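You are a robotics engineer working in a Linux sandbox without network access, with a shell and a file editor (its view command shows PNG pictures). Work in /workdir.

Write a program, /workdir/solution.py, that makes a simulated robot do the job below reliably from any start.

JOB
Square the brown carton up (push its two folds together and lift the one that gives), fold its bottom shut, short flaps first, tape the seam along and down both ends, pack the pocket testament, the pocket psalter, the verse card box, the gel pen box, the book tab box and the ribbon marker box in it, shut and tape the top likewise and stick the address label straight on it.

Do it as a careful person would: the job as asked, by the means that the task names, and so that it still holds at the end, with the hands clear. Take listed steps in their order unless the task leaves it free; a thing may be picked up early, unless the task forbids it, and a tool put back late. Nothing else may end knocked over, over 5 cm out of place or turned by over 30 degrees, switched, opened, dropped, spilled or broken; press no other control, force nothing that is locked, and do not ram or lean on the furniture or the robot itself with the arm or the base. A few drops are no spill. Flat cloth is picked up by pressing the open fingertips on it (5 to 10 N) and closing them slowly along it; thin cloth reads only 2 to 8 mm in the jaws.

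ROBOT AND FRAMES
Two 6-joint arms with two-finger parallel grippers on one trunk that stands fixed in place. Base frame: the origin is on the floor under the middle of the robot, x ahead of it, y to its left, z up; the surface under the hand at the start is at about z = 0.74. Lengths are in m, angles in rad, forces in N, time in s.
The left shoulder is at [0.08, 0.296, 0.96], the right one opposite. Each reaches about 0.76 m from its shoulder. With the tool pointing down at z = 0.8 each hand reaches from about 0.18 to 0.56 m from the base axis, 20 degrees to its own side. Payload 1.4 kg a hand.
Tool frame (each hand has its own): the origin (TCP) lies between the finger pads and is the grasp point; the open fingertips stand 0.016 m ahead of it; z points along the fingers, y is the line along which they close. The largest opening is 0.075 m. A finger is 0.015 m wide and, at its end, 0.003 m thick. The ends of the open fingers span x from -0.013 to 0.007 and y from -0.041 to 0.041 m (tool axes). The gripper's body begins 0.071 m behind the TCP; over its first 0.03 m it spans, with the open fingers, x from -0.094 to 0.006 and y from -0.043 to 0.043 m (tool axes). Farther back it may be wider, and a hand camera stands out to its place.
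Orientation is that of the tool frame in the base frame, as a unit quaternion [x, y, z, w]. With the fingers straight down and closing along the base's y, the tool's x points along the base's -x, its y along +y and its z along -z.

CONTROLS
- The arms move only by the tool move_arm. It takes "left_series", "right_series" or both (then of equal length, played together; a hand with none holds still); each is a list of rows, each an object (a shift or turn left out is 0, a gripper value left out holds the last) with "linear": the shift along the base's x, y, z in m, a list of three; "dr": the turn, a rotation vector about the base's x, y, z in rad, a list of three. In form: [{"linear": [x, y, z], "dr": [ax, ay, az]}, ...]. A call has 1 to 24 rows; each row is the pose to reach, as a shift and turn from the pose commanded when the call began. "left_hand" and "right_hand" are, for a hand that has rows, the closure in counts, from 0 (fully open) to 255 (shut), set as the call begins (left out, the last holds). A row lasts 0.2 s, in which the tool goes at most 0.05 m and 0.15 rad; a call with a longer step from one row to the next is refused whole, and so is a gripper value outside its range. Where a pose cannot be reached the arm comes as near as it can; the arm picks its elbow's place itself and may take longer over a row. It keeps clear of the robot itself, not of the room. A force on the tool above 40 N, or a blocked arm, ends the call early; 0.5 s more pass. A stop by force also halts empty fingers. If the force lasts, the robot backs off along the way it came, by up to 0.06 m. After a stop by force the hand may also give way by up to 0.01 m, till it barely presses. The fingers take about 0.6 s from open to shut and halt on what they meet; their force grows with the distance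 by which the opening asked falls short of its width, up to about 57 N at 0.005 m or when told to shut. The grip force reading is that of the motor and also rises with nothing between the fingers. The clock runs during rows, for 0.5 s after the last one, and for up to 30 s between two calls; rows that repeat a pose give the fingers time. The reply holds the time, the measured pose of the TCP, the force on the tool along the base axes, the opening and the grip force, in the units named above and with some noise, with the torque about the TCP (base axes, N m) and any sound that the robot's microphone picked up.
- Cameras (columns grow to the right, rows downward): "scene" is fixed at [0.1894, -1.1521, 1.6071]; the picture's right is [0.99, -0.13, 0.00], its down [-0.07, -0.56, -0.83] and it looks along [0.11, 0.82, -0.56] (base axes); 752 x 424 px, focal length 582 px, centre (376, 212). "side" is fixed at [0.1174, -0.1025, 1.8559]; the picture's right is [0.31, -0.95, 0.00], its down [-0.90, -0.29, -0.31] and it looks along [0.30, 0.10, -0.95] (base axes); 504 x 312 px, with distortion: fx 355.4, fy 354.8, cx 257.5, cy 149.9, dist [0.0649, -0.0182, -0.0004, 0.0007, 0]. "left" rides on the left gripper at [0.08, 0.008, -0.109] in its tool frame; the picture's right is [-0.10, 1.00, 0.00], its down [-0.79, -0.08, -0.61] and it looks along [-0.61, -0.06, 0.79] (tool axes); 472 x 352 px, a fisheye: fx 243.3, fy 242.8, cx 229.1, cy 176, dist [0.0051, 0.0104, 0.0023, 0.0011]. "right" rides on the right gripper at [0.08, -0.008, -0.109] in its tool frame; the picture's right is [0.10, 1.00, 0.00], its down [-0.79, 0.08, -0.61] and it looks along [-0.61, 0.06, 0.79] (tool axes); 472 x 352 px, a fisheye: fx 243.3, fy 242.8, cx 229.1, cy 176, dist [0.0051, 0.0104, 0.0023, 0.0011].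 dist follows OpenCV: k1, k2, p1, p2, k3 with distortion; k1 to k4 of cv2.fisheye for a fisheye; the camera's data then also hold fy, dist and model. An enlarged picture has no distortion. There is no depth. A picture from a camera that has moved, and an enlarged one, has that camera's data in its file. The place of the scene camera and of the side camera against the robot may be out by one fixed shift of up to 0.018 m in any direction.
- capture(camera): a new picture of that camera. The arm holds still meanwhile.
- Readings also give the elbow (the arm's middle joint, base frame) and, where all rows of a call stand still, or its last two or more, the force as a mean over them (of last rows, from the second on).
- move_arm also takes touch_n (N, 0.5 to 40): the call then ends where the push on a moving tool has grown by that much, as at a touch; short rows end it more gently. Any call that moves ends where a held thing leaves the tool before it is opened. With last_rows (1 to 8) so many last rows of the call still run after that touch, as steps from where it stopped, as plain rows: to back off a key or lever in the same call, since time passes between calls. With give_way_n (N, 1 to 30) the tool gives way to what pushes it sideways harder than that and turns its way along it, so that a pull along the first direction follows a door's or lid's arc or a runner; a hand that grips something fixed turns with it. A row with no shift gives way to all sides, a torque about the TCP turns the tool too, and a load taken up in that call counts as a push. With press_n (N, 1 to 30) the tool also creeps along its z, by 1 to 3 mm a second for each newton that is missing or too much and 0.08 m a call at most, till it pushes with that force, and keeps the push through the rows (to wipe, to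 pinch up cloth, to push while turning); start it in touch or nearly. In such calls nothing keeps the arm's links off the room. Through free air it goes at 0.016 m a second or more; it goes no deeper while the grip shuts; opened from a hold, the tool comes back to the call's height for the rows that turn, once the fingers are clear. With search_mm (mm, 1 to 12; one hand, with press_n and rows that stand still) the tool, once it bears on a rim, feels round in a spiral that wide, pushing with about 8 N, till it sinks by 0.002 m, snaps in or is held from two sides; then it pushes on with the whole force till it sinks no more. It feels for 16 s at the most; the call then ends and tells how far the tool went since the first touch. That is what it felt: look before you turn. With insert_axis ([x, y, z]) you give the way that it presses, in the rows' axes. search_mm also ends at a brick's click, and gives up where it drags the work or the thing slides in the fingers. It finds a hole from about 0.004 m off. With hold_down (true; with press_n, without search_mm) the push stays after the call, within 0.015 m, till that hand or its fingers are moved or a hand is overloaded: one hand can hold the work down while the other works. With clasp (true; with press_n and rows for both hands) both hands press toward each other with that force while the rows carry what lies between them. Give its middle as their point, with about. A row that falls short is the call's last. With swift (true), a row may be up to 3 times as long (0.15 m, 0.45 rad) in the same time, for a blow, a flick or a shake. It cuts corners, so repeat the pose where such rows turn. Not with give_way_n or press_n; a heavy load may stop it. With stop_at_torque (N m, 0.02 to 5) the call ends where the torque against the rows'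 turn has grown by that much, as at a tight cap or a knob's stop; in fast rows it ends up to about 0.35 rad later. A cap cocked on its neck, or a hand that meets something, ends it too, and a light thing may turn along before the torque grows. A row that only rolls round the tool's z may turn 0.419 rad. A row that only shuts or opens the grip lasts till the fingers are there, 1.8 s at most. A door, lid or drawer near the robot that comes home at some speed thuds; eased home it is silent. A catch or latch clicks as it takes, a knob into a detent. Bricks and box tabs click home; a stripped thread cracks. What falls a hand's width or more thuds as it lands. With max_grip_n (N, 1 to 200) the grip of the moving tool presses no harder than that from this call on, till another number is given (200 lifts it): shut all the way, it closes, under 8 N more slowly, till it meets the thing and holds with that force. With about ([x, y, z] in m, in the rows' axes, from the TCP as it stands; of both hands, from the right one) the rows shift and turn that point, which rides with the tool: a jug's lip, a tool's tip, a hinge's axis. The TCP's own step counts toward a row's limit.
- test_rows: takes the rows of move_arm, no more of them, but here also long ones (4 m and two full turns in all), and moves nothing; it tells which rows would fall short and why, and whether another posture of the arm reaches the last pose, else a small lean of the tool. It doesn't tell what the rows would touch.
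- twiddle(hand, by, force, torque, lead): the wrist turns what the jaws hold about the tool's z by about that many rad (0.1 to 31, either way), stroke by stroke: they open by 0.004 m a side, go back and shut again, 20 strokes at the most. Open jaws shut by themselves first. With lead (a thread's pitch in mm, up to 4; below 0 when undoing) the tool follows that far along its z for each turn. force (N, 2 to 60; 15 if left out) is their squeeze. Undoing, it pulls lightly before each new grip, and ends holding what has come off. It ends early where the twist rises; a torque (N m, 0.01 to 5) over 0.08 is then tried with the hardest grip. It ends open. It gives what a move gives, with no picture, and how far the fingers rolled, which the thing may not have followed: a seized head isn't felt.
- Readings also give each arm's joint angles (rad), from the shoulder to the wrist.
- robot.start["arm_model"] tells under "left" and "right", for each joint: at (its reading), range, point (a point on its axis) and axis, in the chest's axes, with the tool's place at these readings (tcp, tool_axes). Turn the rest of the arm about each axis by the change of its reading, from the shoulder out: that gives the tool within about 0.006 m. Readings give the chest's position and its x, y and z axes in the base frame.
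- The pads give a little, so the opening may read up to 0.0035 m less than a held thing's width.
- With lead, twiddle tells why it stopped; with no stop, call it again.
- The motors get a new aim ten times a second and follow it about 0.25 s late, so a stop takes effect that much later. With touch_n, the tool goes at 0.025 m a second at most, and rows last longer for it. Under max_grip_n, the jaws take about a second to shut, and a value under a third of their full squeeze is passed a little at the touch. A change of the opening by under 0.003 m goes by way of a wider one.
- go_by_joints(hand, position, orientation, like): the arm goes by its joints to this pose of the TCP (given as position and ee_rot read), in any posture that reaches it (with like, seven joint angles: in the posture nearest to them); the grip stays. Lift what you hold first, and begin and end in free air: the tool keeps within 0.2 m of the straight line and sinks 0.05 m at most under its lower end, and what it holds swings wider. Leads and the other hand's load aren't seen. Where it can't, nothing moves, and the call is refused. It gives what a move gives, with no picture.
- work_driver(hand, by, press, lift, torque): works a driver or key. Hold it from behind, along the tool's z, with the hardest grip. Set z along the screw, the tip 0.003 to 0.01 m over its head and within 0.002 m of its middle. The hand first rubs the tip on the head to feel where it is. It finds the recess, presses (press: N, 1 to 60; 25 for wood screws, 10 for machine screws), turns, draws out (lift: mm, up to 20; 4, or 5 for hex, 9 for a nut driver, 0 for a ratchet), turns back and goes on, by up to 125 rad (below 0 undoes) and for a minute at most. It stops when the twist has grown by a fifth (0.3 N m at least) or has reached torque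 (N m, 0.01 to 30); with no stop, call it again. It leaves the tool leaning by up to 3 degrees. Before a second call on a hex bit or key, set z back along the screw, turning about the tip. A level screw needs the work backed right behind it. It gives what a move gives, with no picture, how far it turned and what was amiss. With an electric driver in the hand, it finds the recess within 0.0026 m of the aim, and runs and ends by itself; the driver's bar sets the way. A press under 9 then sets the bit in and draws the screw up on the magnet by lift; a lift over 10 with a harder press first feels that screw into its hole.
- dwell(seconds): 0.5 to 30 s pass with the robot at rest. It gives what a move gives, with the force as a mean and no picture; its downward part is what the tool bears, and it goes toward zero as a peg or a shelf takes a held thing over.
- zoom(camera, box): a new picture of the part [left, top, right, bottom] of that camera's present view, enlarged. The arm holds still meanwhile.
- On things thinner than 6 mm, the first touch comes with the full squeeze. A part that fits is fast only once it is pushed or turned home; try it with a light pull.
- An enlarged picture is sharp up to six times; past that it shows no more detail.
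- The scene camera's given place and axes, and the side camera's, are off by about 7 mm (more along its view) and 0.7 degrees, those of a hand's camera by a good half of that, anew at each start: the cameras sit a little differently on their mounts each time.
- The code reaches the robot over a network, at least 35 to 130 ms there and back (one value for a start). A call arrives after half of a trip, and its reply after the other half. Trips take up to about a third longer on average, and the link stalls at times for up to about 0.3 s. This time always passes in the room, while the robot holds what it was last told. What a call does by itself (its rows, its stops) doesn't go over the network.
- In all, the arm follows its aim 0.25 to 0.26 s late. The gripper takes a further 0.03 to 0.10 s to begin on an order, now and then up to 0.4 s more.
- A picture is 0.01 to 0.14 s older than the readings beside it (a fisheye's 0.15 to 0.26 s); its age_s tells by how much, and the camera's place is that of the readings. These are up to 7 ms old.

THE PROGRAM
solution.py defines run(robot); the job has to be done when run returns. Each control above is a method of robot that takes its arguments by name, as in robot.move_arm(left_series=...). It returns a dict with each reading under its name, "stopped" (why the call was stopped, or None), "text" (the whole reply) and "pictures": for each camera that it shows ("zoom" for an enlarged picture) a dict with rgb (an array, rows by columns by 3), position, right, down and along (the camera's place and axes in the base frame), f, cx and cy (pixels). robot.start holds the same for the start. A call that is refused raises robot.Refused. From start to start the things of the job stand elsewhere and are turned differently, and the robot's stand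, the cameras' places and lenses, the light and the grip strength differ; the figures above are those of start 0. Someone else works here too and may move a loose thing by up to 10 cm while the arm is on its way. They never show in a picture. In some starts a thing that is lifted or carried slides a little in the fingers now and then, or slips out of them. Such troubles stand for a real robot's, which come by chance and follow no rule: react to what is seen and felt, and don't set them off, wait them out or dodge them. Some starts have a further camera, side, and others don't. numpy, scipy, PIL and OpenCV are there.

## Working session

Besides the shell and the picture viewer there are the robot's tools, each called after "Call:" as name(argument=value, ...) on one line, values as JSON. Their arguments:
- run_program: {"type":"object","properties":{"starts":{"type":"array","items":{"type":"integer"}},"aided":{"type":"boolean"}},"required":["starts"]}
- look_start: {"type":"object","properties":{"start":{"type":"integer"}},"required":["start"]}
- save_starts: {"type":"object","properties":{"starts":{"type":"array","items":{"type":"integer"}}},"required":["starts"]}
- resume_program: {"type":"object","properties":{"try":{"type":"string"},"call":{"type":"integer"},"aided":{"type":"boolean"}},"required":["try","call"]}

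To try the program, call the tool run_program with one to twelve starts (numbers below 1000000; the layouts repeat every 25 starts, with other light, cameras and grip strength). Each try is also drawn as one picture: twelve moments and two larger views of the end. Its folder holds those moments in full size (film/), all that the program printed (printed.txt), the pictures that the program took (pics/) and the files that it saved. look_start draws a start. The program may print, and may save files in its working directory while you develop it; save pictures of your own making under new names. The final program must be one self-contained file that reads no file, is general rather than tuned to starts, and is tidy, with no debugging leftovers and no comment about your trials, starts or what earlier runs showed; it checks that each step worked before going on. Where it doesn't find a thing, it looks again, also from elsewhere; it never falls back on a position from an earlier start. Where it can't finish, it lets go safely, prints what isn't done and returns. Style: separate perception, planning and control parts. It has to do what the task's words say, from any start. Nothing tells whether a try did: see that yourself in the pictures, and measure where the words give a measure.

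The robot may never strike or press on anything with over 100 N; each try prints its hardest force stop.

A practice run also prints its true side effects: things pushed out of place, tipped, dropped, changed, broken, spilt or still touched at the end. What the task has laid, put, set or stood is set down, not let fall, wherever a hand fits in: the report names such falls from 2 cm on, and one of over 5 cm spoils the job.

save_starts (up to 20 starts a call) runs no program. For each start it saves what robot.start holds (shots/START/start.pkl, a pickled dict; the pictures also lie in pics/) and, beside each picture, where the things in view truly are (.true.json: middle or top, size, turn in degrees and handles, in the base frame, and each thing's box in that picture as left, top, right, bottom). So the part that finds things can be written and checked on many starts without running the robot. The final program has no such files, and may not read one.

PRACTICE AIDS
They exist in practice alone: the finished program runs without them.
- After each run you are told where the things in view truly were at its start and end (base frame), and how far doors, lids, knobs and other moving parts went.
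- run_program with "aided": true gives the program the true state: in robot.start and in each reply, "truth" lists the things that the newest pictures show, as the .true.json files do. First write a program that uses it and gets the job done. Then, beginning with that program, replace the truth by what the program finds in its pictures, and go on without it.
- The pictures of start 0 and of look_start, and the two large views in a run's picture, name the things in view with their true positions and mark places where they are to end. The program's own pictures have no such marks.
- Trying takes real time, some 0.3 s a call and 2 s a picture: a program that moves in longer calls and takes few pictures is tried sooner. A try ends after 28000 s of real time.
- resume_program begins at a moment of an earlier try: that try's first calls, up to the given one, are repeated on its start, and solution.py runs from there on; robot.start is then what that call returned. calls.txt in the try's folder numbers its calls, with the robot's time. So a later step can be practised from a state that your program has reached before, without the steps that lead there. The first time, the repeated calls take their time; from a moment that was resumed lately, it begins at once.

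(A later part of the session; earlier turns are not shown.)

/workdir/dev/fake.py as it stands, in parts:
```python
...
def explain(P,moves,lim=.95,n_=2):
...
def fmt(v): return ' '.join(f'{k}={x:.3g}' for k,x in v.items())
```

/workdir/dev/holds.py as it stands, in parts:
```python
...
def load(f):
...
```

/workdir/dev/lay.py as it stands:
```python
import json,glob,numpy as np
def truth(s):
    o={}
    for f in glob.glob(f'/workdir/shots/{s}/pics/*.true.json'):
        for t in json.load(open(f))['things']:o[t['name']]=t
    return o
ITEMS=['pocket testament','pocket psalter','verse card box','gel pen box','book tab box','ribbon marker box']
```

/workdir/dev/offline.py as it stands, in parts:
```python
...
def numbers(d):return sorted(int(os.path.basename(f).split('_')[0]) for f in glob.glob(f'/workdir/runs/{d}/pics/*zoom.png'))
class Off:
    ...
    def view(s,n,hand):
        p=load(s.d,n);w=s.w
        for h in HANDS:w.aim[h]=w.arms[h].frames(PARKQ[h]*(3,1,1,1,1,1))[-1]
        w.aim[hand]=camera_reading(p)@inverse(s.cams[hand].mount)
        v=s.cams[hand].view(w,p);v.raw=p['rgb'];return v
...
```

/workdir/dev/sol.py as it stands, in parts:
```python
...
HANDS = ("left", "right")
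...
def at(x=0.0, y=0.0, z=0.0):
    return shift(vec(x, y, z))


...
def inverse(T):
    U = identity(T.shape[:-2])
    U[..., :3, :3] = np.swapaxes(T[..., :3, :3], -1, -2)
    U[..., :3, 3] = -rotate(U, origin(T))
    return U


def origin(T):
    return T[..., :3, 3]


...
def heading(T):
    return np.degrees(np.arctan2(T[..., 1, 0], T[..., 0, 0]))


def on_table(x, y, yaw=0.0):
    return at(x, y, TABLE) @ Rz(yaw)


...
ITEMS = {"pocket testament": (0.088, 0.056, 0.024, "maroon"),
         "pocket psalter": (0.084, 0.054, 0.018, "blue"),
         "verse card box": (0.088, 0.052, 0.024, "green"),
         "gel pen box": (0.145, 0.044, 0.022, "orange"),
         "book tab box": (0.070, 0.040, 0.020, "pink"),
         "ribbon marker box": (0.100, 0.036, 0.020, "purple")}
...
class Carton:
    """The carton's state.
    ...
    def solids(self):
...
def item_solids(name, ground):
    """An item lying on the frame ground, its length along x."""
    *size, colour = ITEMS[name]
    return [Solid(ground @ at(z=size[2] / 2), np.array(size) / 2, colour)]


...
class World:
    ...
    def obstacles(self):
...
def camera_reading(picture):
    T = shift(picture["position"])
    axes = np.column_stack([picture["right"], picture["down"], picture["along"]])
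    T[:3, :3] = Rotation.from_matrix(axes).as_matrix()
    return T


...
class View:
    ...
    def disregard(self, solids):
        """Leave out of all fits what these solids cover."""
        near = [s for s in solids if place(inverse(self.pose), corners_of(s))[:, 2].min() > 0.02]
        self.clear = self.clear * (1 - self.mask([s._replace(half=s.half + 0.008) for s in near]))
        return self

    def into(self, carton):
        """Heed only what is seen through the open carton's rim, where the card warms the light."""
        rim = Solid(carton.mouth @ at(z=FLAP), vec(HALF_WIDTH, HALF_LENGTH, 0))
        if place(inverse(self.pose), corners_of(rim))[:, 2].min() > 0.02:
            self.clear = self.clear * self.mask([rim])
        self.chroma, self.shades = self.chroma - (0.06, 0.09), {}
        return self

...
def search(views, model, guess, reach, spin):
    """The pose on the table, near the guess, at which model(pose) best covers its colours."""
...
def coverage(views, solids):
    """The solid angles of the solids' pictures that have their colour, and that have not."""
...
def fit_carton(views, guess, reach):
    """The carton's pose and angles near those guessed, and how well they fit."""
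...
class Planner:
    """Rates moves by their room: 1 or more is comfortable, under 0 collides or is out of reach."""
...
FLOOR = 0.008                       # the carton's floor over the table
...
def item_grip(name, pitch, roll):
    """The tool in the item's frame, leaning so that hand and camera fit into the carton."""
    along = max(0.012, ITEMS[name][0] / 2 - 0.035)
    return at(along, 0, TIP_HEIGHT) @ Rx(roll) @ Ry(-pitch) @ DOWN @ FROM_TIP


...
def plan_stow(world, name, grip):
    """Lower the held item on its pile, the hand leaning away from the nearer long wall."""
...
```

```bash
cd /workdir && sed -n 335,386p runs/108_start538/calls.txt | tr '\n' ';'; echo; grep -n "def seat" -A32 src/70_job.py; grep -n "def find_carton" -A40 src/45_scout.py; python3 - <<'E'
import json,glob,numpy as np
for f in sorted(glob.glob('runs/108_start538/pics/*_zoom.json'))[-26:]:
    j=json.load(open(f)); print(f[-13:-5], j.get('camera'), np.round(j['position'],3), np.round(j['along'],2))
E
```

```text
335 785.5 s move_arm;336 791.0 s move_arm;337 792.0 s move_arm;338 797.5 s move_arm;339 799.2 s move_arm;340 800.3 s dwell;341 800.5 s zoom;342 801.6 s dwell;343 801.8 s zoom;344 803.0 s move_arm;345 804.8 s move_arm;346 810.3 s move_arm;347 811.5 s move_arm;348 813.3 s move_arm;349 815.0 s move_arm;350 821.1 s move_arm;351 825.8 s move_arm;352 831.3 s move_arm;353 836.8 s move_arm;354 838.4 s move_arm;355 839.6 s dwell;356 839.7 s zoom;357 840.9 s dwell;358 841.0 s zoom;359 847.6 s move_arm;360 849.2 s dwell;361 850.1 s go_by_joints;362 850.9 s go_by_joints;363 853.6 s move_arm;364 854.8 s dwell;365 854.9 s zoom;366 861.4 s move_arm;367 862.8 s move_arm;368 864.0 s dwell;369 864.1 s zoom;370 865.4 s move_arm;371 867.1 s move_arm;372 869.9 s move_arm;373 871.0 s move_arm;374 878.7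 s move_arm;375 881.4 s move_arm;376 885.3 s move_arm;377 886.9 s move_arm;378 888.2 s move_arm;379 890.6 s move_arm;380 891.8 s dwell;381 891.9 s zoom;382 897.3 s move_arm;383 898.1 s move_arm;384 899.3 s dwell;385 899.4 s zoom;386 900.6 s dwell;
159:    def seat(self, leeway=1):
160-        """Bring the carton back to the work place if it has wandered off and there is room to clasp it."""
161-        if self.world.load or at_work_place(self.world, leeway):
162-            return
163-        if plan_carry(self.world, 0).room > 0.1 - 0.1 * self.setbacks:
164-            self.carry(0)
165-
166-    def fold(self):
167-        world, control = self.world, self.control
168-        self.seat()
169-        near_up, far_up = (angle < 25 for angle in world.carton.upper_flaps[:2])
170-        moves = self.approach_carton(plan_short_flaps)[1] if near_up and far_up else {}
171-        unpin = [moves.pop("unpin")] if "unpin" in moves else []
172-        first, second = reversed(HANDS) if near_up and not far_up else HANDS
173-        alone = {"left", second} if world.packed or near_up != far_up else ()
174-        states = [world.carton.with_upper_flaps(near, far, 86, 86) for near in (ROOF, 0) for far in (ROOF, 0)]
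175-        with self.watching(*states):
176-            control.play(*moves.values())
177-            world.carton = states[-1]
178-            hover, *folding, free = plan_long_flaps(world, alone).moves.values()
179-            if alone:
180-                control.go(hover.of(first))
181-                control.play(*(replace(move.of(first), rest=0) for move in folding), *unpin)
182-                hover, folding = hover.of(second), [move.of(second) for move in folding]
183-            control.go(hover)
184-            control.play(*folding, free)
185-        require(min(world.carton.upper_flaps) > 25, "a flap still stands up")
186-        self.bare = {"left end", "seam", "right end"}
187-
188-    # ---- the tape ----
189-
190-    def tape(self):
191-        world, scout = self.world, self.scout
81:    def find_carton(self, *states):
82-        """See where the carton is and in which of the states; gives the views."""
83-        states = self.unsettled = states or self.unsettled or [self.world.carton]
84-        for wide, reaches in ((False, (0.04, 0.14)), (True, (0.04, 0.25))):
85-            views = self.carton_views(wide)
86-            for reach in reaches:
87-                fits = [fit_carton(views, state, reach) for state in states]
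88-                fits += [(replace(carton, bottom=state.bottom, top=state.top), quality)
89-                         for (carton, quality), state in zip(fits, states)]
90-                # Brown things behind the carton must not pass for a flap, so misses count more than hits.
91-                carton, quality = max(fits, key=lambda fit: coverage(views, fit[0].solids()) @ (1, -3))
92-                if quality > self.FOUND:
93-                    self.world.carton, self.unsettled = carton, ()
94-                    return views
95-        raise Setback("the carton is not to be seen")
96-
97-    def bare_parts(self, views):
98-        """The parts of the upper end that are seen to lack tape."""
99-        return {part for part, share in taped_shares(views, self.world.carton).items() if share < 0.9}
100-
101-    # ---- the gun and the label ----
102-
103-    STANCES = ((0.33, 20), (0.4, 35, 30), (0.4, 35, -30))
104-
105-    def find_gun(self):
106-        world, views = self.world, []
107-        for stance, spin in zip(self.STANCES, (50, 180, 180)):
108-            views.append(self.look("right", origin(world.gun @ at(-0.14, 0.05)), stance[0] - 0.06, *stance))
109-            lying = on_table(*origin(world.gun)[:2], heading(world.gun)) @ at(z=GUN_HALF_WIDTH)
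110-            gun, quality = locate(views, gun_solids, lying, 0.15, spin)
111-            if quality > 0.6:
112-                world.gun = gun
113-                return
114-        gun, quality = fit_leaning_gun(views, gun)
115-        require(quality > self.FOUND, "the tape gun is not to be seen")
116-        world.gun = gun
117-
118-    def sight_along_seam(self, target, radius, distance, tilt, swing, held):
119-        """The left hand's view of a thing that is held over the seam, trued by the carton in it."""
120-        carton, target = self.world.carton, origin(target)
121-        along_seam = heading(carton.ground) - 90 - bearing(self.world, "left", target)
334_zoom None [0.296 0.307 1.163] [ 0.1  -0.97 -0.23]
337_zoom None [0.295 0.35  1.044] [ 0.16 -0.98  0.14]
349_zoom None [ 0.296 -0.251  1.076] [ 0.64  0.2  -0.74]
353_zoom None [0.142 0.244 1.145] [ 0.65 -0.63 -0.43]
355_zoom None [ 0.218 -0.245  1.142] [ 0.4   0.85 -0.33]
358_zoom None [ 0.322 -0.328  1.073] [ 0.21  0.97 -0.15]
365_zoom None [0.217 0.2   0.954] [ 0.79 -0.17 -0.59]
367_zoom None [ 0.241 -0.193  0.94 ] [ 0.86  0.4  -0.32]
380_zoom None [0.164 0.226 1.098] [ 0.66 -0.61 -0.44]
382_zoom None [ 0.23  -0.248  1.094] [ 0.45  0.83 -0.32]
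389_zoom None [0.242 0.194 0.934] [ 0.77 -0.21 -0.61]
391_zoom None [ 0.258 -0.21   0.901] [ 0.89  0.44 -0.15]
405_zoom None [0.188 0.213 1.073] [ 0.69 -0.58 -0.44]
407_zoom None [ 0.246 -0.244  1.069] [ 0.49  0.81 -0.32]
415_zoom None [0.136 0.331 1.01 ] [ 0.58 -0.29 -0.76]
419_zoom None [0.201 0.17  0.858] [ 0.33  0.89 -0.31]
431_zoom None [0.425 0.086 1.017] [ 0.08 -0.91 -0.41]
436_zoom None [0.186 0.217 1.073] [ 0.68 -0.58 -0.44]
438_zoom None [ 0.248 -0.241  1.068] [ 0.48  0.81 -0.33]
441_zoom None [0.373 0.339 1.018] [ 0.66  0.05 -0.75]
444_zoom None [0.502 0.248 0.851] [-0.12  0.96 -0.24]
456_zoom None [0.442 0.09  1.016] [ 0.08 -0.92 -0.38]
462_zoom None [0.182 0.219 1.072] [ 0.68 -0.59 -0.44]
464_zoom None [ 0.243 -0.243  1.068] [ 0.48  0.82 -0.32]
468_zoom None [0.169 0.362 1.016] [ 0.6   0.27 -0.75]
471_zoom None [0.189 0.486 0.856] [ 0.66 -0.65 -0.37]
```

```bash
cd /workdir && grep -n "def at_work_place" -B14 -A12 src/52_plan_carton.py; grep -n "def plan_carry" -A48 src/52_plan_carton.py; sed -n 1,80p tools/fake.py 2>/dev/null || ls tools dev
```

```text
147-    best_y = WORK_Y - 0.7 * max(x[0] - WORK_X[tumbles], 0)
148-    y = np.clip(np.clip(best_y, *world.zone[2:]) + (0, 0.015, 0.03) * slack, *world.zone[2:])
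149-    return dict(x=x, y=y, yaw=np.interp(y[0], [-0.12, -0.05, 0.03], [1, 4, 8.5]) + 3 * slack)
150-
151-
152-def destination(plan):
153-    return on_table(*(plan.values[key] for key in ("x", "y", "yaw")))
154-
155-
156-def stands_firm(world):
157-    """Whether the carton keeps off the table's edge, over which a push would tip it."""
158-    return place(world.carton.ground, vec(-HALF_WIDTH, [-0.085, 0.085]))[:, 0].min() > world.table_edge
159-
160-
161:def at_work_place(world, leeway):
162-    ground = world.carton.ground
163-    ranges = np.array(list(work_place(world, world.carton.tumbles).values()))
164-    now = np.r_[origin(ground)[:2], heading(ground)]
165-    astray = np.abs(now - np.clip(now, ranges[:, 1], ranges[:, 2]))
166-    return stands_firm(world) and np.all(astray / leeway < (0.018, 0.025, 5))
167-
168-
169-def plan_carry(world, tumbles):
170-    """Clasp the carton by its short walls and bring it to the work place, close over the table.
171-
172-    tumbles: 1 to give it a quarter turn on the way, top away from the robot, else 0.
173-    """
169:def plan_carry(world, tumbles):
170-    """Clasp the carton by its short walls and bring it to the work place, close over the table.
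171-
172-    tumbles: 1 to give it a quarter turn on the way, top away from the robot, else 0.
173-    """
174-    carton = world.carton
175-    clasp = LIGHT_CLASP if carton.loose else CLASP + len(world.packed)
176-    top_edge = SHORT_HINGE if carton.tumbles % 2 else HALF_WIDTH
177-    work = dict(ignore=("carton", "packed"))
178-    felt = dict(feel=dict.fromkeys(HANDS), **work)
179-
180-    def build(x, y, yaw, margin, nearer, spread, left_dip, right_dip, left_cone, right_cone, cone_gain, ease):
181-        goal = replace(carton, ground=on_table(x, y, yaw), tumbles=carton.tumbles + tumbles)
182-        grasps = {"left": (left_dip, left_cone), "right": (right_dip, right_cone)}
183-        spot = at(-nearer, 0, top_edge - margin - spread / 2 * max(abs(cos(left_dip)), abs(cos(right_dip))))
184-
185-        def body(share):
186-            return blend(carton.middle, goal.middle, share) @ Ry(90 * (carton.tumbles + tumbles * share))
187-
188-        def hands(share, gap=0.0, force=0.0, lift=0.0, steeper=0.0):
189-            share, paths = np.asarray(share, float), {}
190-            skew = (90 - carton.wall) * np.maximum(1 - 3 * share, 0)
191-            for hand, (dip, cone) in grasps.items():
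192-                s, cone = SIDE[hand], np.minimum(cone + cone_gain * share, STEEPEST_CONE) + steeper
193-                wall = (at(z=lift) @ body(share) @ at(0, s * HALF_LENGTH, -HALF_WIDTH) @ Rx(skew)
194-                        @ at(0, s * (BOARD / 2 + np.asarray(gap)), HALF_WIDTH) @ Ry(-90 * carton.tumbles))
195-                tool = wall @ spot @ Ry(dip - 90) @ Rx(s * (cone - 90)) @ Rz(90 * s) @ DOWN @ at(-0.006) @ FROM_TIP
196-                paths[hand] = world.arms[hand].pressing(tool, rotate(body(share), vec(y=-s * np.asarray(force))))
197-            return paths
198-
199-        share = np.linspace(0, 1, 7)
200-        swept = place(body(share) @ inverse(body(0)), all_corners(carton.solids()))
201-        lift = TABLE + 0.012 + 0.006 * tumbles - swept[..., 2].min(1)
202-        walls = {hand: tip_contact(tool, rotate(carton.ground, vec(y=1))) for hand, tool in hands(0).items()}
203-        return {"hover": Move(hands(0, 0.03, lift=0.02), opening=dict.fromkeys(HANDS, spread)),
204-                "near": Move(hands(0, 0.012), 0.02, **work),
205-                "clasp": Move(hands([0, 0], force=[0, clasp]), 0.006, 1, feel=walls, **work),
206-                "turn": Move(hands(share, force=clasp, lift=lift), 0.015, **felt),
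207-                "land": Move(hands(1, force=clasp, lift=-0.001, steeper=ease), 0.004, 1, **felt),
208-                "free": Move(hands([1, 1], [0.009, 0.018], lift=[0.006, 0.035], steeper=ease), 0.012, **work)}
209-
210-    return Planner(world).tune(
211-        build, 400, **work_place(world, carton.tumbles + tumbles),
212-        margin=(0.55 * top_edge, 0.023, 0.66 * top_edge), nearer=(0.022 * (carton.tumbles == 2), -0.012, 0.03),
213-        spread=(0.052, 0.04, 0.057), left_dip=(38, 10, 65), right_dip=(28, 10, 65),
214-        left_cone=(34, 22, STEEPEST_CONE), right_cone=(34, 22, STEEPEST_CONE), cone_gain=(2 * tumbles, -10, 15),
215-        ease=(0, 0, 9))
216-
217-
dev:
__pycache__
cal10.pkl
cal11.pkl
cal23.pkl
cal28.pkl
cal4.pkl
cal41.pkl
cal8.pkl
cal9.pkl
ctl.py
dry.py
drystubs.py
edge.py
fake.py
feas.py
fuzz_pack.py
guns.pkl
holds.py
kin.py
lay.py
offline.py
pk.py
pk2.py
pv.py
rig.py
rig_old.py
sol.py
solution_101.py
solution_106.py
solution_108.py
steps.py
t1.py
t10.py
t11.py
t12.py
t13.py
t14.py
t19.py
t2.py
t20.py
t21.py
t3.py
t4.py
t5.py
t6.py
t7.py
t8.py
t9.py
vis.py
xcrack.py
xstand.py
xstand2.py
xstick.py
xtest.py
xunder.py

tools:
bak
build
creep
dry
dryall
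ed
lg
log
mont.py
py
rips
sol
sub.py
sum
v
```

```bash
cd /workdir && sed -n 1,50p dev/fake.py; sed -n 1,30p dev/fuzz_pack.py; sed -n 136,150p src/52_plan_carton.py
```

```text
"""worlds built from the saved truth, for offline planning"""
import sys;sys.path.insert(0,'/workdir/dev')
from sol import *
import lay,pickle,time
np.set_printoptions(precision=3,suppress=True,linewidth=200)
PARKQ={'left':np.array([.3,-.4,.2,1.2,0,0]),'right':np.array([-.3,-.4,.2,1.2,0,0])}
def world(s,seed=None):
    t=lay.truth(s);w=World();c=t['brown carton']
    if seed is not None:
        r=np.random.default_rng(seed);w.arms={h:Arm(h,r.normal(0,.8,18)*Arm.ERROR_SPREAD) for h in HANDS}
    w.carton=Carton(on_table(*c['centre'][:2],c['yaw']+90));w.fixed=fixed_solids(w.carton)
    w.items={n:on_table(*t[n]['centre'][:2],t[n]['yaw']+90) for n in ITEMS}
    l=t['address label'];w.feeder=shift(l['centre'])@Rz(l['yaw']+90)
    w.gun=pickle.load(open('/workdir/dev/guns.pkl','rb'))[s] if s!=14 else at(.5,-.33,.769)
    for h in HANDS:w.aim[h]=w.arms[h].frames(PARKQ[h])[-1]
    return w
def explain(P,moves,lim=.95,n_=2):
    tools,opening=dict(P.tools),dict(P.world.opening);o=[]
    for n,m in moves.items():
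        opening.update(m.opening);r=P.rooms(m,tools,opening)
        names=[h[0]+'.'+k for h in HANDS if h in m.paths for k in('joint','free','work','self')]+['arms']
        for k,a in zip(names,r):
            if a.min()<lim:
                x=''
                if 'joint' in k: h='left' if k[0]=='l' else 'right';x=np.degrees(P.world.arms[h].posture(path(m.paths[h])[a.argmin()])[0]).round().astype(int)
                if 'free' in k or 'work' in k:
                    h='left' if k[0]=='l' else 'right';A=P.world.arms[h];T=path(m.paths[h])[a.argmin()];B=np.vstack([A.balls(A.posture(T)[0],opening[h]),place(T,P.loads[h][0])]);rad=np.r_[BALL_RADIUS,P.loads[h][1]];I=BODY_BALLS if 'work' in k else np.arange(2,len(rad))
                    g,nm,i=min(((d:=gaps(B[I],rad[I],G)).min(),nm,I[d.argmin()]) for nm,G in {**P.obstacles,'stand':STAND}.items() if nm not in m.ignore and (nm in m.touch)==('work' in k))
                    x='(%s/%s)'%('load' if i>=len(BALL_LINK) else 'finger' if BALL_FINGER[i] else f'L{BALL_LINK[i]}' if BALL_LINK[i]<6 else 'cam' if BALL_CENTRE[i,0]>0 else 'body',nm.split()[-1])
                o.append(f'{n}:{k}[{a.argmin()}]={a.min():.2f}{x}')
        tools.update({h:path(p)[-1] for h,p in m.paths.items()})
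    return ' '.join(o[:n_])
def fmt(v): return ' '.join(f'{k}={x:.3g}' for k,x in v.items())
import sys;sys.path.insert(0,'/workdir/dev')
from fake import *
import pickle,glob,time
F=sorted(glob.glob('/workdir/runs/099_start*/snap07.pkl')+glob.glob('/workdir/runs/100_start*/snap07.pkl')+glob.glob('/workdir/runs/094_start*/snap07.pkl'))
part=int(sys.argv[1]);t0=time.time()
for k in (list(map(int,sys.argv[3:])) or range(part,9999,2)):
    if time.time()-t0>float(sys.argv[2]):break
    r=np.random.default_rng(k);f=F[k%len(F)];w=pickle.load(open(f,'rb'))[3]['world']
    edge=w.table_edge=getattr(w,'table_edge',None) or .15
    # the item that is nearest or farthest gets moved
    name=sorted(w.items,key=lambda n:w.items[n][0,3])[r.choice([0,0,1,-1])];g=w.items[name]
    for _ in range(99):
        a=r.uniform(0,360);h=shift(r.uniform(.05,.1)*vec(cos(a),sin(a)))@g@Rz(r.normal(0,10))
        if h[0,3]>max(edge+.03,.18) and sliding_gaps(w,name,item_solids(name,np.eye(4)),h,h).min()>.005:break
    w.items[name]=h
    if within_reach(w,name):print(k,'ok');continue
    o=f'{k} {f[-14:-11]} {name[:8]} {origin(h)[:2].round(3)} {heading(h)%180:.0f}:'
    for alone in(0,1):
        if alone:w.items={name:h}
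        if alone and within_reach(w,name):o+=' alone ok';break
        d=best_drag(w,name)
        if d is None:o+=' NONE';continue
        p,goal=d;o+=f" {p.room:.2f} {(1e3*(origin(goal)-origin(h))[:2]).round()} {fmt(p.values)} "+(explain(Planner(w),p.moves,.5,1) if p.room<.5 else '')
        if p.room>.3:break
    print(o,flush=True)
                "free": Move({"right": at(0, [-0.02, -0.1], 0.045) @ over(90, 0)["right"]}, 0.015, **work)}

    low, high = world.zone[3] - 0.08, world.zone[3] - 0.01
    return Planner(world).tune(build, y=(np.clip(WORK_Y, low + 0.02, high - 0.02), low, high),
                               left_pitch=(0, 0, 25), right_pitch=(10, 5, 25), lean=(30, 15, 33))


def work_place(world, tumbles):
    """The ranges of x, y and yaw in which the hands and the tape gun reach all of the carton."""
    slack = np.array([0, -1, 1]) * (1 if tumbles % 2 else 3)
    x = np.clip(np.clip(WORK_X[tumbles], *world.zone[:2]) + 0.015 * slack, *world.zone[:2])
    best_y = WORK_Y - 0.7 * max(x[0] - WORK_X[tumbles], 0)
    y = np.clip(np.clip(best_y, *world.zone[2:]) + (0, 0.015, 0.03) * slack, *world.zone[2:])
    return dict(x=x, y=y, yaw=np.interp(y[0], [-0.12, -0.05, 0.03], [1, 4, 8.5]) + 3 * slack)
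```

```bash
cd /workdir && cat dev/offline.py; grep -n "^class Carton" -A62 src/30_things.py; grep -n "def fit_carton" -A32 src/42_fitting.py
```

```text
"""views of an unaided run's saved pictures"""
from fake import *
import json,glob,os,pickle
def load(d,n,kind='zoom'):
    f=f'/workdir/runs/{d}/pics/{n:03d}_{kind}';p=json.load(open(f+'.json'));p['rgb']=cv2.imread(f+'.png')[:,:,::-1].copy();return p
def numbers(d):return sorted(int(os.path.basename(f).split('_')[0]) for f in glob.glob(f'/workdir/runs/{d}/pics/*zoom.png'))
class Off:
    def __init__(s,d):
        s.d=d;s.cams=pickle.load(open('/workdir/runs/100_start455/snap01.pkl','rb'))[2]
        f=f'/workdir/runs/{d}/off.pkl'
        if os.path.exists(f):s.w,s.cams=pickle.load(open(f,'rb'));return
        for c in s.cams.values():c.grey=None
        s.w=w=World();N=numbers(d)
        wide=[s.view(N[0],'right'),s.view(N[1],'left')]
        g=settle(wide,search(wide,flat_solids,on_table(.41,.03),.2,40))
        V=[s.view(n,HANDS[i>8]) for i,n in enumerate(N[2:20])]
        w.arms,g,q=calibrate(V,g);w.carton=Carton(g);w.fixed,w.table_edge=fixed_solids(w.carton),table_edge(V,w.carton)
        x,y,_=origin(g);w.zone=(w.table_edge+.1,x+.06,min(y-.1,.02),y-.01)
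        w.gun=w.gun_home=locate([s.view(N[20],'right')],gun_solids,on_table(x+.14,y-.4)@at(z=GUN_HALF_WIDTH),.15,50)[0]
        v=[s.view(N[21],'right')];w.feeder=locate(v,label_solids,search(v,lambda t:label_solids(t)+feeder_solids(t),on_table(x,y-.5)@at(z=LABEL_HEIGHT),.15,30),.012,6)[0]
        print(d,'q',q.round(1).min());pickle.dump((w,s.cams),open(f,'wb'))
    def view(s,n,hand):
        p=load(s.d,n);w=s.w
        for h in HANDS:w.aim[h]=w.arms[h].frames(PARKQ[h]*(3,1,1,1,1,1))[-1]
        w.aim[hand]=camera_reading(p)@inverse(s.cams[hand].mount)
        v=s.cams[hand].view(w,p);v.raw=p['rgb'];return v
def draw(v,solids,name,col=(0,255,0)):
    im=getattr(v,'im',None)
    if im is None:im=v.im=np.ascontiguousarray(v.raw[:,:,::-1])
    for so in solids:cv2.polylines(im,[cv2.convexHull(np.int32(v.project(corners_of(so))))],True,col,1)
    cv2.imwrite(f'/workdir/view/o_{name}.png',im)
def snap(o,step,n,T,**k):
    w=o.w;w.items={m:on_table(*T[m]['centre'][:2],T[m]['yaw']+90) for m in ITEMS if m in T}
    st=dict(world=w,setbacks=0,bare=set(),item=None,item_grip=None,pinch=None,way_back=None,S=np.eye(4),scene_data=load(o.d,0,'scene'));st.update(k)
    pickle.dump((n,T,o.cams,st),open(f'/workdir/runs/{o.d}/snap{step:02d}.pkl','wb'))
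37:class Carton:
38-    """The carton's state.
39-
40-    ground: the frame on the table under the middle of its lowest wall or end, y along its length.
41-    tumbles: quarter turns about y from lying with its bottom toward the robot.
42-    wall: the angle of the short walls, 90 when squared.
43-    bottom, top: the angles of the flaps on the front, left, back and right walls, 90 when shut.
44-    """
45-
46-    ground: np.ndarray
47-    tumbles: int = 0
48-    wall: float = FLAT
49-    bottom: tuple = (0, 0, 0, 0)
50-    top: tuple = (0, 0, 0, 0)
51-
52-    @property
53-    def middle(self):
54-        """The level frame in the middle of the squared carton."""
55-        lying = HALF_WIDTH + BOARD / 2
56-        heights = (lying, LONG_HINGE + FLAP, lying, LONG_HINGE + BOARD / 2 + 0.0005)
57-        return self.ground @ at(z=heights[self.tumbles])
58-
59-    @property
60-    def mouth(self):
61-        """The level frame on the middle of the upper end's seam."""
62-        return self.middle @ at(z=LONG_HINGE + BOARD / 2)
63-
64-    def is_under(self, pose):
65-        x, y, _ = origin(inverse(self.ground) @ pose)
66-        return abs(x) < HALF_WIDTH + 0.04 and abs(y) < HALF_LENGTH + 0.04
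67-
68-    @property
69-    def loose(self):
70-        """Whether it is still an open tube, which can be bent out of square."""
71-        return min(self.bottom) < 25
72-
73-    @property
74-    def upper_flaps(self):
75-        """The angles of the near, far, left and right flaps of the end that is up."""
76-        front, left, back, right = self.bottom if self.tumbles == 1 else self.top
77-        return (front, back, left, right) if self.tumbles == 1 else (back, front, left, right)
78-
79-    def with_upper_flaps(self, near, far, left, right):
80-        if self.tumbles == 1:
81-            return replace(self, bottom=(near, left, far, right))
82-        return replace(self, top=(far, left, near, right))
83-
84-    def solids(self):
85-        body = self.middle @ Ry(90 * self.tumbles)
86-        rise = 2 * HALF_WIDTH * vec(0, -cos(self.wall), sin(self.wall))
87-        rise[2] += BOARD * max(0.0, cos(self.wall)) ** 8
88-        right, left = vec(0, -HALF_LENGTH, -HALF_WIDTH), vec(0, HALF_LENGTH, -HALF_WIDTH)
89-        corners = [right, left, left + rise, right + rise, right]
90-        parts = []
91-        for i in range(4):
92-            run = corners[i + 1] - corners[i]
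93-            slope = np.degrees(np.arctan2(run[2], run[1]))
94-            wall = body @ shift(corners[i] + run / 2) @ Rx(slope)
95-            hinge, half = (LONG_HINGE, SHORT_HINGE)[i % 2], norm(run) / 2 - BOARD / 2
96-            parts.append(Solid(wall, vec(hinge, half, BOARD / 2), "card", "sheet"))
97-            for end, angle in ((-1, self.bottom[i]), (1, self.top[i])):
98-                flap = wall @ at(end * hinge) @ Ry(-end * angle) @ at(end * FLAP / 2)
99-                parts.append(Solid(flap, vec(FLAP / 2, half - 0.003, BOARD / 2), "card", "sheet"))
147:def fit_carton(views, guess, reach):
148-    """The carton's pose and angles near those guessed, and how well they fit."""
149-    ground = search(views, lambda ground: replace(guess, ground=ground).solids(), guess.ground, reach, 15 + 250 * reach)
150-
151-    def varied(x):
152-        carton = replace(guess, ground=nudged(ground, x), wall=guess.wall + x[3])
153-        return carton.with_upper_flaps(*np.minimum(carton.upper_flaps + x[4:], 95)) if len(x) > 4 else carton
154-
155-    spread = [0.01, 0.01, 5, 5 if guess.loose else 1] + [2] * 4 * (guess.tumbles % 2)
156-    x, quality = refine(views, lambda x: varied(x).solids(), spread, (20, 10, 5))
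157-    return varied(x), quality
158-
159-
160-def fit_hold(views, tool, guess):
161-    """How the tool holds the gun, and how well that fits."""
162-    def on_handle(hold):
163-        return np.clip(hold, (90, -0.04, -0.028), (210, 0.04, 0.03))
164-
165-    def model(hold):
166-        return gun_solids(tool @ inverse(gun_grip(*on_handle(hold))), "card")      # gloss makes the roll pale
167-
168-    def refined(hold):
169-        x, quality = refine(views, lambda x: model(hold + x), [3, 0.004, 0.002])
170-        return on_handle(hold + x), quality
171-
172-    trials = [guess + (pitch, along, 0) for pitch in range(-40, 31, 4) for along in (-0.015, 0, 0.015)]
173-    brownest = max(trials, key=lambda trial: agreement(views, model(trial)))
174-    # Wood in the background may pass for the gun, so the edges have the last word.
175-    return max(map(refined, (brownest, (brownest + guess) / 2, guess)), key=lambda fit: fit[1])
176-
177-
178-def fit_pinch(views, tool, guess):
179-    """How the tool pinches the label, which may droop, and how well that fits."""
```

```bash
cd /workdir && timeout 400 tools/py - <<'E'
from offline import *
o=Off('108_start538');w=o.w
print(np.degrees(w.arms['left'].errors[:6]).round(1),w.zone)
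w.carton=Carton(on_table(.418,.013,10),3,88,(90,)*4)
V=[o.view(462,'left'),o.view(464,'right')]
c,q=fit_carton(V,w.carton,.04);print(origin(c.ground),heading(c.ground),c.wall,np.round(c.top),q)
w.carton=c
for n,(x,y,a) in {'pocket testament':(.393,-.048,12),'gel pen box':(.455,-.018,10)}.items():
    w.packed[n]=inverse(c.ground)@on_table(x,y,a+90)@at(z=FLOOR);print(origin(w.packed[n]))
w.items={'verse card box':on_table(.39,.291,107),'book tab box':on_table(.392,.405,179),'ribbon marker box':on_table(.623,.419,258)}
ra=camera_reading(load(o.d,464))@inverse(o.cams['right'].mount)
o.view(471,'left');w.aim['right']=ra
pickle.dump(w,open('/tmp/w538.pkl','wb'))
for name in('pocket psalter','verse card box','ribbon marker box'):
  for pitch in(30,35,40):
    g=item_grip(name,pitch,0);w.load['left']=item_solids(name,inverse(g))
    p,b=plan_stow(w,name,g);print(name,pitch,round(p.room,2),fmt(p.values),explain(Planner(w),p.moves,.3,3))
E
```

```text
108_start538 q 0.6
[-0.1 -0.3 -0.5 -4.1  2.9 -0.9] (np.float64(0.3059905335172852), np.float64(0.4637381696124981), np.float64(0.003180609478654617), np.float64(0.09318060947865463))
[0.422 0.007 0.74 ] 9.217522844473052 85.194401535287 [-1.  2.  4. -5.] 0.7136563876651982
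[-0.038 -0.049  0.008]
[ 0.028 -0.03   0.008]
pocket psalter 30 0.51 y=-0.0571 lean=18 entry_x=0.0161 entry_y=0.00393 entry_lean=6.31 
pocket psalter 35 0.42 y=-0.0617 lean=18 entry_x=0.0107 entry_y=0 entry_lean=3.39 
pocket psalter 40 0.3 y=-0.0617 lean=18 entry_x=0.0205 entry_y=0 entry_lean=-4.87 
verse card box 30 0.52 y=-0.0572 lean=18 entry_x=0.00827 entry_y=0.00429 entry_lean=0.993 
verse card box 35 0.42 y=-0.0597 lean=18 entry_x=0.00135 entry_y=0 entry_lean=-3.05 
verse card box 40 0.15 y=-0.0597 lean=18 entry_x=0.0276 entry_y=0 entry_lean=-7.8 enter:l.work[4]=0.15(cam/carton) free:l.work[3]=0.15(cam/carton)
ribbon marker box 30 0.37 y=-0.0534 lean=18 entry_x=0.0131 entry_y=0.00507 entry_lean=5.16 
ribbon marker box 35 0.23 y=-0.0537 lean=18 entry_x=0.012 entry_y=0 entry_lean=-0.537 land:l.work[0]=0.23(finger/carton)
ribbon marker box 40 -0.08 y=-0.0537 lean=18 entry_x=0.03 entry_y=0 entry_lean=13.2 enter:l.work[4]=-0.08(cam/carton) land:l.work[0]=0.08(finger/carton) free:l.work[3]=-0.08(cam/carton)
```

```bash
cd /workdir && timeout 400 tools/py - <<'E'
from offline import *
o=Off('108_start538');w=o.w;W=pickle.load(open('/tmp/w538.pkl','rb'))
print(numbers(o.d)[-45:])
for wall in(84,90,96):
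  w.carton=Carton(on_table(.418,.013,10),3,wall,(90,)*4)
  for a,b in((405,407),(436,438),(462,464)):
    V=[o.view(a,'left'),o.view(b,'right')]
    c,q=fit_carton(V,w.carton,.04);w.carton=W.carton=c
    name='pocket psalter';g=item_grip(name,37,0);W.load['left']=item_solids(name,inverse(g))
    p,_=plan_stow(W,name,g)
    print(origin(c.ground),round(heading(c.ground),1),round(c.wall,1),np.round(c.top),round(q,2),'room',round(p.room,2),explain(Planner(W),p.moves,.1,3))
E
sed -n 55,80p src/45_scout.py; grep -n "def obstacles" -A22 src/30_things.py
```

```text
[172, 188, 190, 197, 199, 216, 218, 221, 225, 236, 239, 244, 275, 278, 283, 286, 292, 327, 330, 334, 337, 349, 353, 355, 358, 365, 367, 380, 382, 389, 391, 405, 407, 415, 419, 431, 436, 438, 441, 444, 456, 462, 464, 468, 471]
[0.427 0.008 0.74 ] 9.2 84.4 [-2.  4.  4.  0.] 0.71 room 0.32 
[0.422 0.008 0.74 ] 9.2 84.4 [-1.  4.  4.  0.] 0.71 room 0.35 
[0.422 0.007 0.74 ] 9.2 85.0 [-2.  3.  4. -6.] 0.72 room 0.34 
[0.428 0.008 0.74 ] 8.7 87.0 [-1.  7.  6. -2.] 0.71 room 0.21 
[0.422 0.008 0.74 ] 9.2 84.9 [-1.  5.  5. -0.] 0.69 room 0.22 
[0.422 0.007 0.74 ] 9.2 85.0 [-2.  3.  5. -5.] 0.72 room 0.26 
[0.428 0.008 0.74 ] 8.6 87.9 [-1.  7.  6. -5.] 0.72 room 0.17 
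[0.422 0.008 0.74 ] 9.2 85.2 [-1.  5.  6. -6.] 0.7 room 0.17 
[0.422 0.007 0.74 ] 9.3 85.0 [-2.  3.  5. -6.] 0.72 room 0.23 
                try:
                    views.append(self.look(hand, middle, 0.27, distance, tilt, s * swing, s * roll))
                except Setback:
                    self.control.withdraw()
            self.control.begin(plan_look(world, hand, vec(0.43, 0.38 * s, TABLE), 0.4, 20))
        arms, ground, qualities = calibrate(views, ground)
        require(np.sum(qualities > 0.3) >= 15, "the views of the flat carton disagree")
        world.arms, world.carton = arms, Carton(ground)
        world.fixed, world.table_edge = fixed_solids(world.carton), table_edge(views, world.carton)

    # ---- the carton ----

    def carton_views(self, wide):
        """Two views of the carton, with the hands out of the way; wide ones are taken from above."""
        world, middle = self.world, origin(self.world.carton.middle)
        self.control.stand_back()
        if wide:
            views = [self.look("left", middle, 0.45, 0.42, 25, swing) for swing in (-25, 25)]
        else:
            views = [self.glance("left", middle, 0.3),
                     self.look("left", middle, 0.3, 0.36, 60, -40) if "right" in world.load else
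                     self.glance("right", middle, 0.3)]
        others = [s for name, group in world.obstacles().items() if name in ("gun", *world.items) for s in group]
        others += [s for hand, load in world.load.items() for s in moved(world.tool(hand), load)]
        return [view.disregard(others) for view in views]

181:    def obstacles(self):
182-        groups = {name: item_solids(name, ground) for name, ground in self.items.items()}
183-        groups["table"], groups["fixed"] = self.fixed[:1], self.fixed[1:]
184-        groups["packed"] = [solid for name, berth in self.packed.items()
185-                            for solid in item_solids(name, self.carton.ground @ berth)]
186-        for name, state, solids in (("carton", self.carton, Carton.solids),
187-                                    ("gun", self.gun, gun_solids),
188-                                    ("feeder", self.feeder, feeder_solids)):
189-            if state is not None:
190-                groups[name] = solids(state)
191-        return groups
```

```bash
cd /workdir && python3 - <<'E'
from PIL import Image,ImageDraw
S=[533,534,535,536,537,539,540,541,542,543,544]
W=Image.new('RGB',(4*400,3*400))
for i,s in enumerate(S):
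    import glob
    f=sorted(glob.glob(f'runs/108_start{s}/film/*'))[-1]
    im=Image.open(f).crop((200,110,480,390)).resize((400,400),Image.LANCZOS);ImageDraw.Draw(im).text((4,4),str(s),fill=(255,255,0));W.paste(im,(i%4*400,i//4*400))
W.save('view/ends108.png')
E
grep -n "go_by_joints" runs/108_start544/calls.txt | tr '\n' ';'; ls runs/108_start544/film
```

```text
458:458 1076.6 s go_by_joints;459:459 1077.5 s go_by_joints;470:470 1096.9 s go_by_joints;471:471 1097.8 s go_by_joints;530:530 1204.5 s go_by_joints;531:531 1205.3 s go_by_joints;542:542 1224.0 s go_by_joints;543:543 1224.8 s go_by_joints;554:554 1242.8 s go_by_joints;555:555 1243.7 s go_by_joints;567:567 1259.4 s go_by_joints;568:568 1260.2 s go_by_joints;581:581 1284.2 s go_by_joints;582:582 1285.0 s go_by_joints;00_0s.png
01_49s.png
02_99s.png
03_149s.png
04_243s.png
05_398s.png
06_613s.png
07_810s.png
08_1034s.png
09_1215s.png
10_1496s.png
11_1824s.png
```

View /workdir/view/ends108.png

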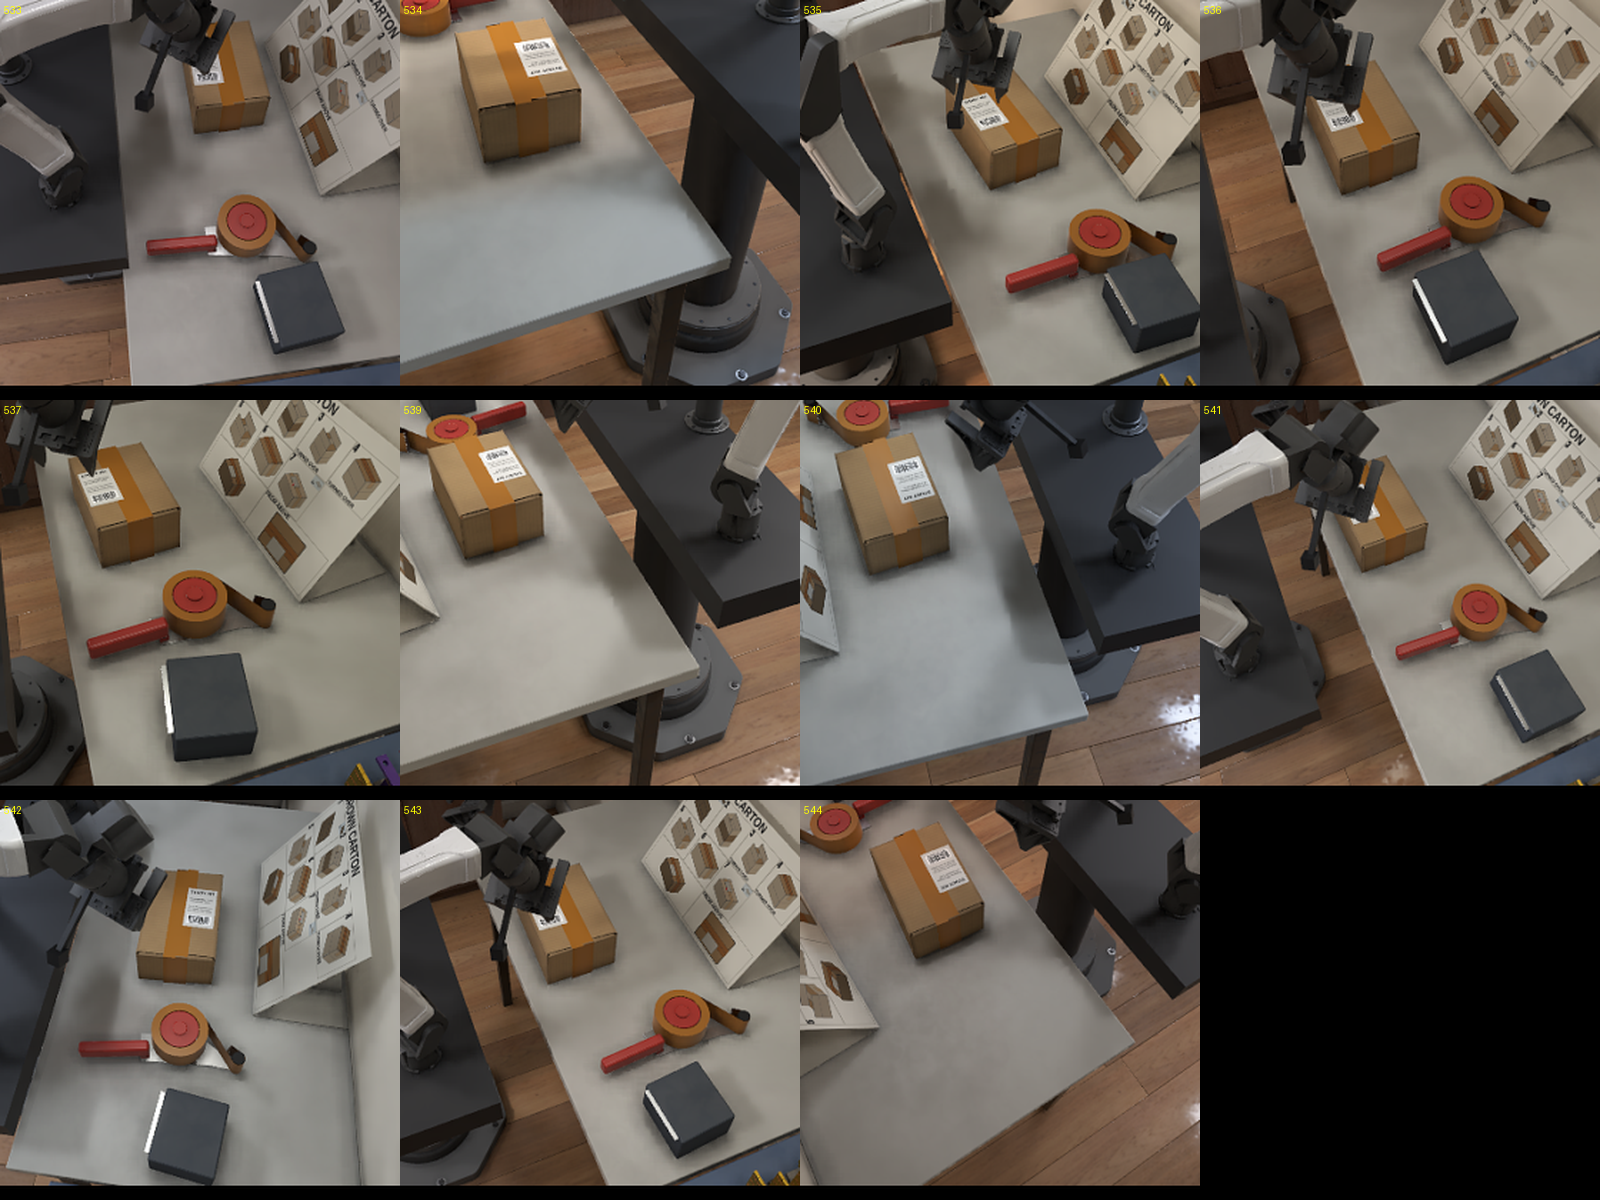

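```bash
cd /workdir && timeout 100 tools/py - <<'E'
from offline import *
o=Off('108_start538');w=o.w;W=pickle.load(open('/tmp/w538.pkl','rb'))
w.items=dict(W.items);w.items['pocket psalter']=on_table(.278,.416,-39)
def pair(a,b):
    P={'left':load(o.d,a),'right':load(o.d,b)}
    for h in HANDS:w.aim[h]=camera_reading(P[h])@inverse(o.cams[h].mount)
    others=[s for n,g in w.obstacles().items() if n in('gun',*w.items) for s in g]
    return [o.cams[h].view(w,P[h]).disregard(others) for h in HANDS]
w.carton=Carton(on_table(.418,.013,10),3,88,(90,)*4)
for a,b,n,name in((405,407,431,'pocket testament'),(436,438,456,'gel pen box'),(462,464,0,'pocket psalter')):
    V=pair(a,b);c,q=fit_carton(V,w.carton,.04)
    c=w.carton=max([c,replace(c,top=w.carton.top)],key=lambda c:coverage(V,c.solids())@(1,-3))
    g=item_grip(name,37,0);w.load['left']=item_solids(name,inverse(g));w.opening['left']=ITEMS[name][1];w.items.pop(name,None)
    p,berth=plan_stow(w,name,g)
    print(origin(c.ground),round(heading(c.ground),1),round(c.wall,1),np.round(c.top),round(q,2),'room',round(p.room,2),explain(Planner(w),p.moves,.1,3))
    del w.load['left']
    if n:
        v=[o.view(n,'left').into(c)];f=search(v,partial(item_solids,name),c.ground@berth,.012,6);w.packed[name]=inverse(c.ground)@f;print(origin(w.packed[name]),heading(w.packed[name]))
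print(origin(w.gun),origin(w.feeder))
E
grep -n "def overview" -A22 src/45_scout.py; grep -n "def watching" -A14 src/70_job.py;  grep -n "def tumble" -A30 src/70_job.py
```

```text
[0.427 0.009 0.74 ] 8.9 84.0 [-2.  3.  8.  0.] 0.72 room 0.28 
[-0.032 -0.056  0.008] 91.5415055745469
[0.422 0.008 0.74 ] 9.0 83.9 [-2.  3.  8.  0.] 0.73 room 0.19 
[ 0.048 -0.042  0.008] 84.0
[0.422 0.007 0.74 ] 9.0 84.3 [-2.  3.  8.  0.] 0.72 room 0.54 
[ 0.559 -0.258  0.769] [ 0.322 -0.4    0.815]
171:    def overview(self, names):
172-        """Find goods anywhere on the left half of the table."""
173-        views, missing = [], set(names)
174-        for looks in ([(0.33, 0.28, 10, 0), (0.58, 0.28, 35, 0)], [(0.6, 0.15, 35, -25), (0.4, 0.45, 25, 20)]):
175-            for x, y, tilt, swing in looks if missing else ():
176-                views.append(self.look("left", vec(x, y, TABLE), 0.3, 0.38, tilt, swing))
177-                views[-1].disregard(self.world.carton.solids())
178-            for name in sorted(missing):
179-                ground, quality = locate(views, partial(item_solids, name), on_table(0.48, 0.28), 0.3, 90)
180-                right, wrong = coverage(views, item_solids(name, ground))
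181-                if quality > self.FOUND or (quality > 0.1 and right > 2 * wrong):
182-                    self.world.items[name] = ground
183-                    missing.remove(name)
184-        require(not missing, f"not to be seen: {', '.join(missing)}")
185-
186-    def find_item(self, name):
187-        world = self.world
188-        for swing in (0, 25):
189-            view = self.look("left", origin(world.items[name]), 0.17, 0.3, 25, swing)
190-            ground, quality = locate([view.disregard(world.carton.solids())], partial(item_solids, name),
191-                                     world.items[name], 0.12, 90)
192-            if quality > self.FOUND:
193-                world.items[name] = ground
105:    def watching(self, wanted, *others):
106-        """Whatever comes of the work on the carton, see afterwards in which state it is."""
107-        before = self.world.carton
108-        try:
109-            yield
110-            self.world.carton = wanted
111-        except Setback as setback:
112-            print(setback)
113-            self.recover()
114-        self.views = self.scout.find_carton(wanted, before, *others)
115-
116-    def square(self):
117-        world, control = self.world, self.control
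118-        if self.setbacks:
119-            self.scout.find_gun()       # the carton may have pushed it
142:    def tumble(self, tumbles):
143-        world = self.world
144-        if world.carton.tumbles == 0 and world.carton.wall < 77:
145-            if abs(heading(world.carton.ground)) > 25:
146-                self.carry(0)
147-            self.square()
148-        while world.carton.tumbles < tumbles:
149-            self.carry(1)
150-        for _ in range(3):
151-            skew = 90 - world.carton.wall
152-            if abs(skew) < 5 or not world.carton.loose:
153-                return
154-            plan, moves = self.approach_carton(partial(plan_true_up, overshoot=np.clip(1.5 * skew, -15, 20)))
155-            with self.watching(replace(world.carton, ground=destination(plan), wall=90)):
156-                self.control.play(*moves.values())
157-        require(abs(90 - world.carton.wall) < 7, "the carton is out of square")
158-
159-    def seat(self, leeway=1):
160-        """Bring the carton back to the work place if it has wandered off and there is room to clasp it."""
161-        if self.world.load or at_work_place(self.world, leeway):
162-            return
163-        if plan_carry(self.world, 0).room > 0.1 - 0.1 * self.setbacks:
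164-            self.carry(0)
165-
166-    def fold(self):
167-        world, control = self.world, self.control
168-        self.seat()
169-        near_up, far_up = (angle < 25 for angle in world.carton.upper_flaps[:2])
170-        moves = self.approach_carton(plan_short_flaps)[1] if near_up and far_up else {}
171-        unpin = [moves.pop("unpin")] if "unpin" in moves else []
172-        first, second = reversed(HANDS) if near_up and not far_up else HANDS
```

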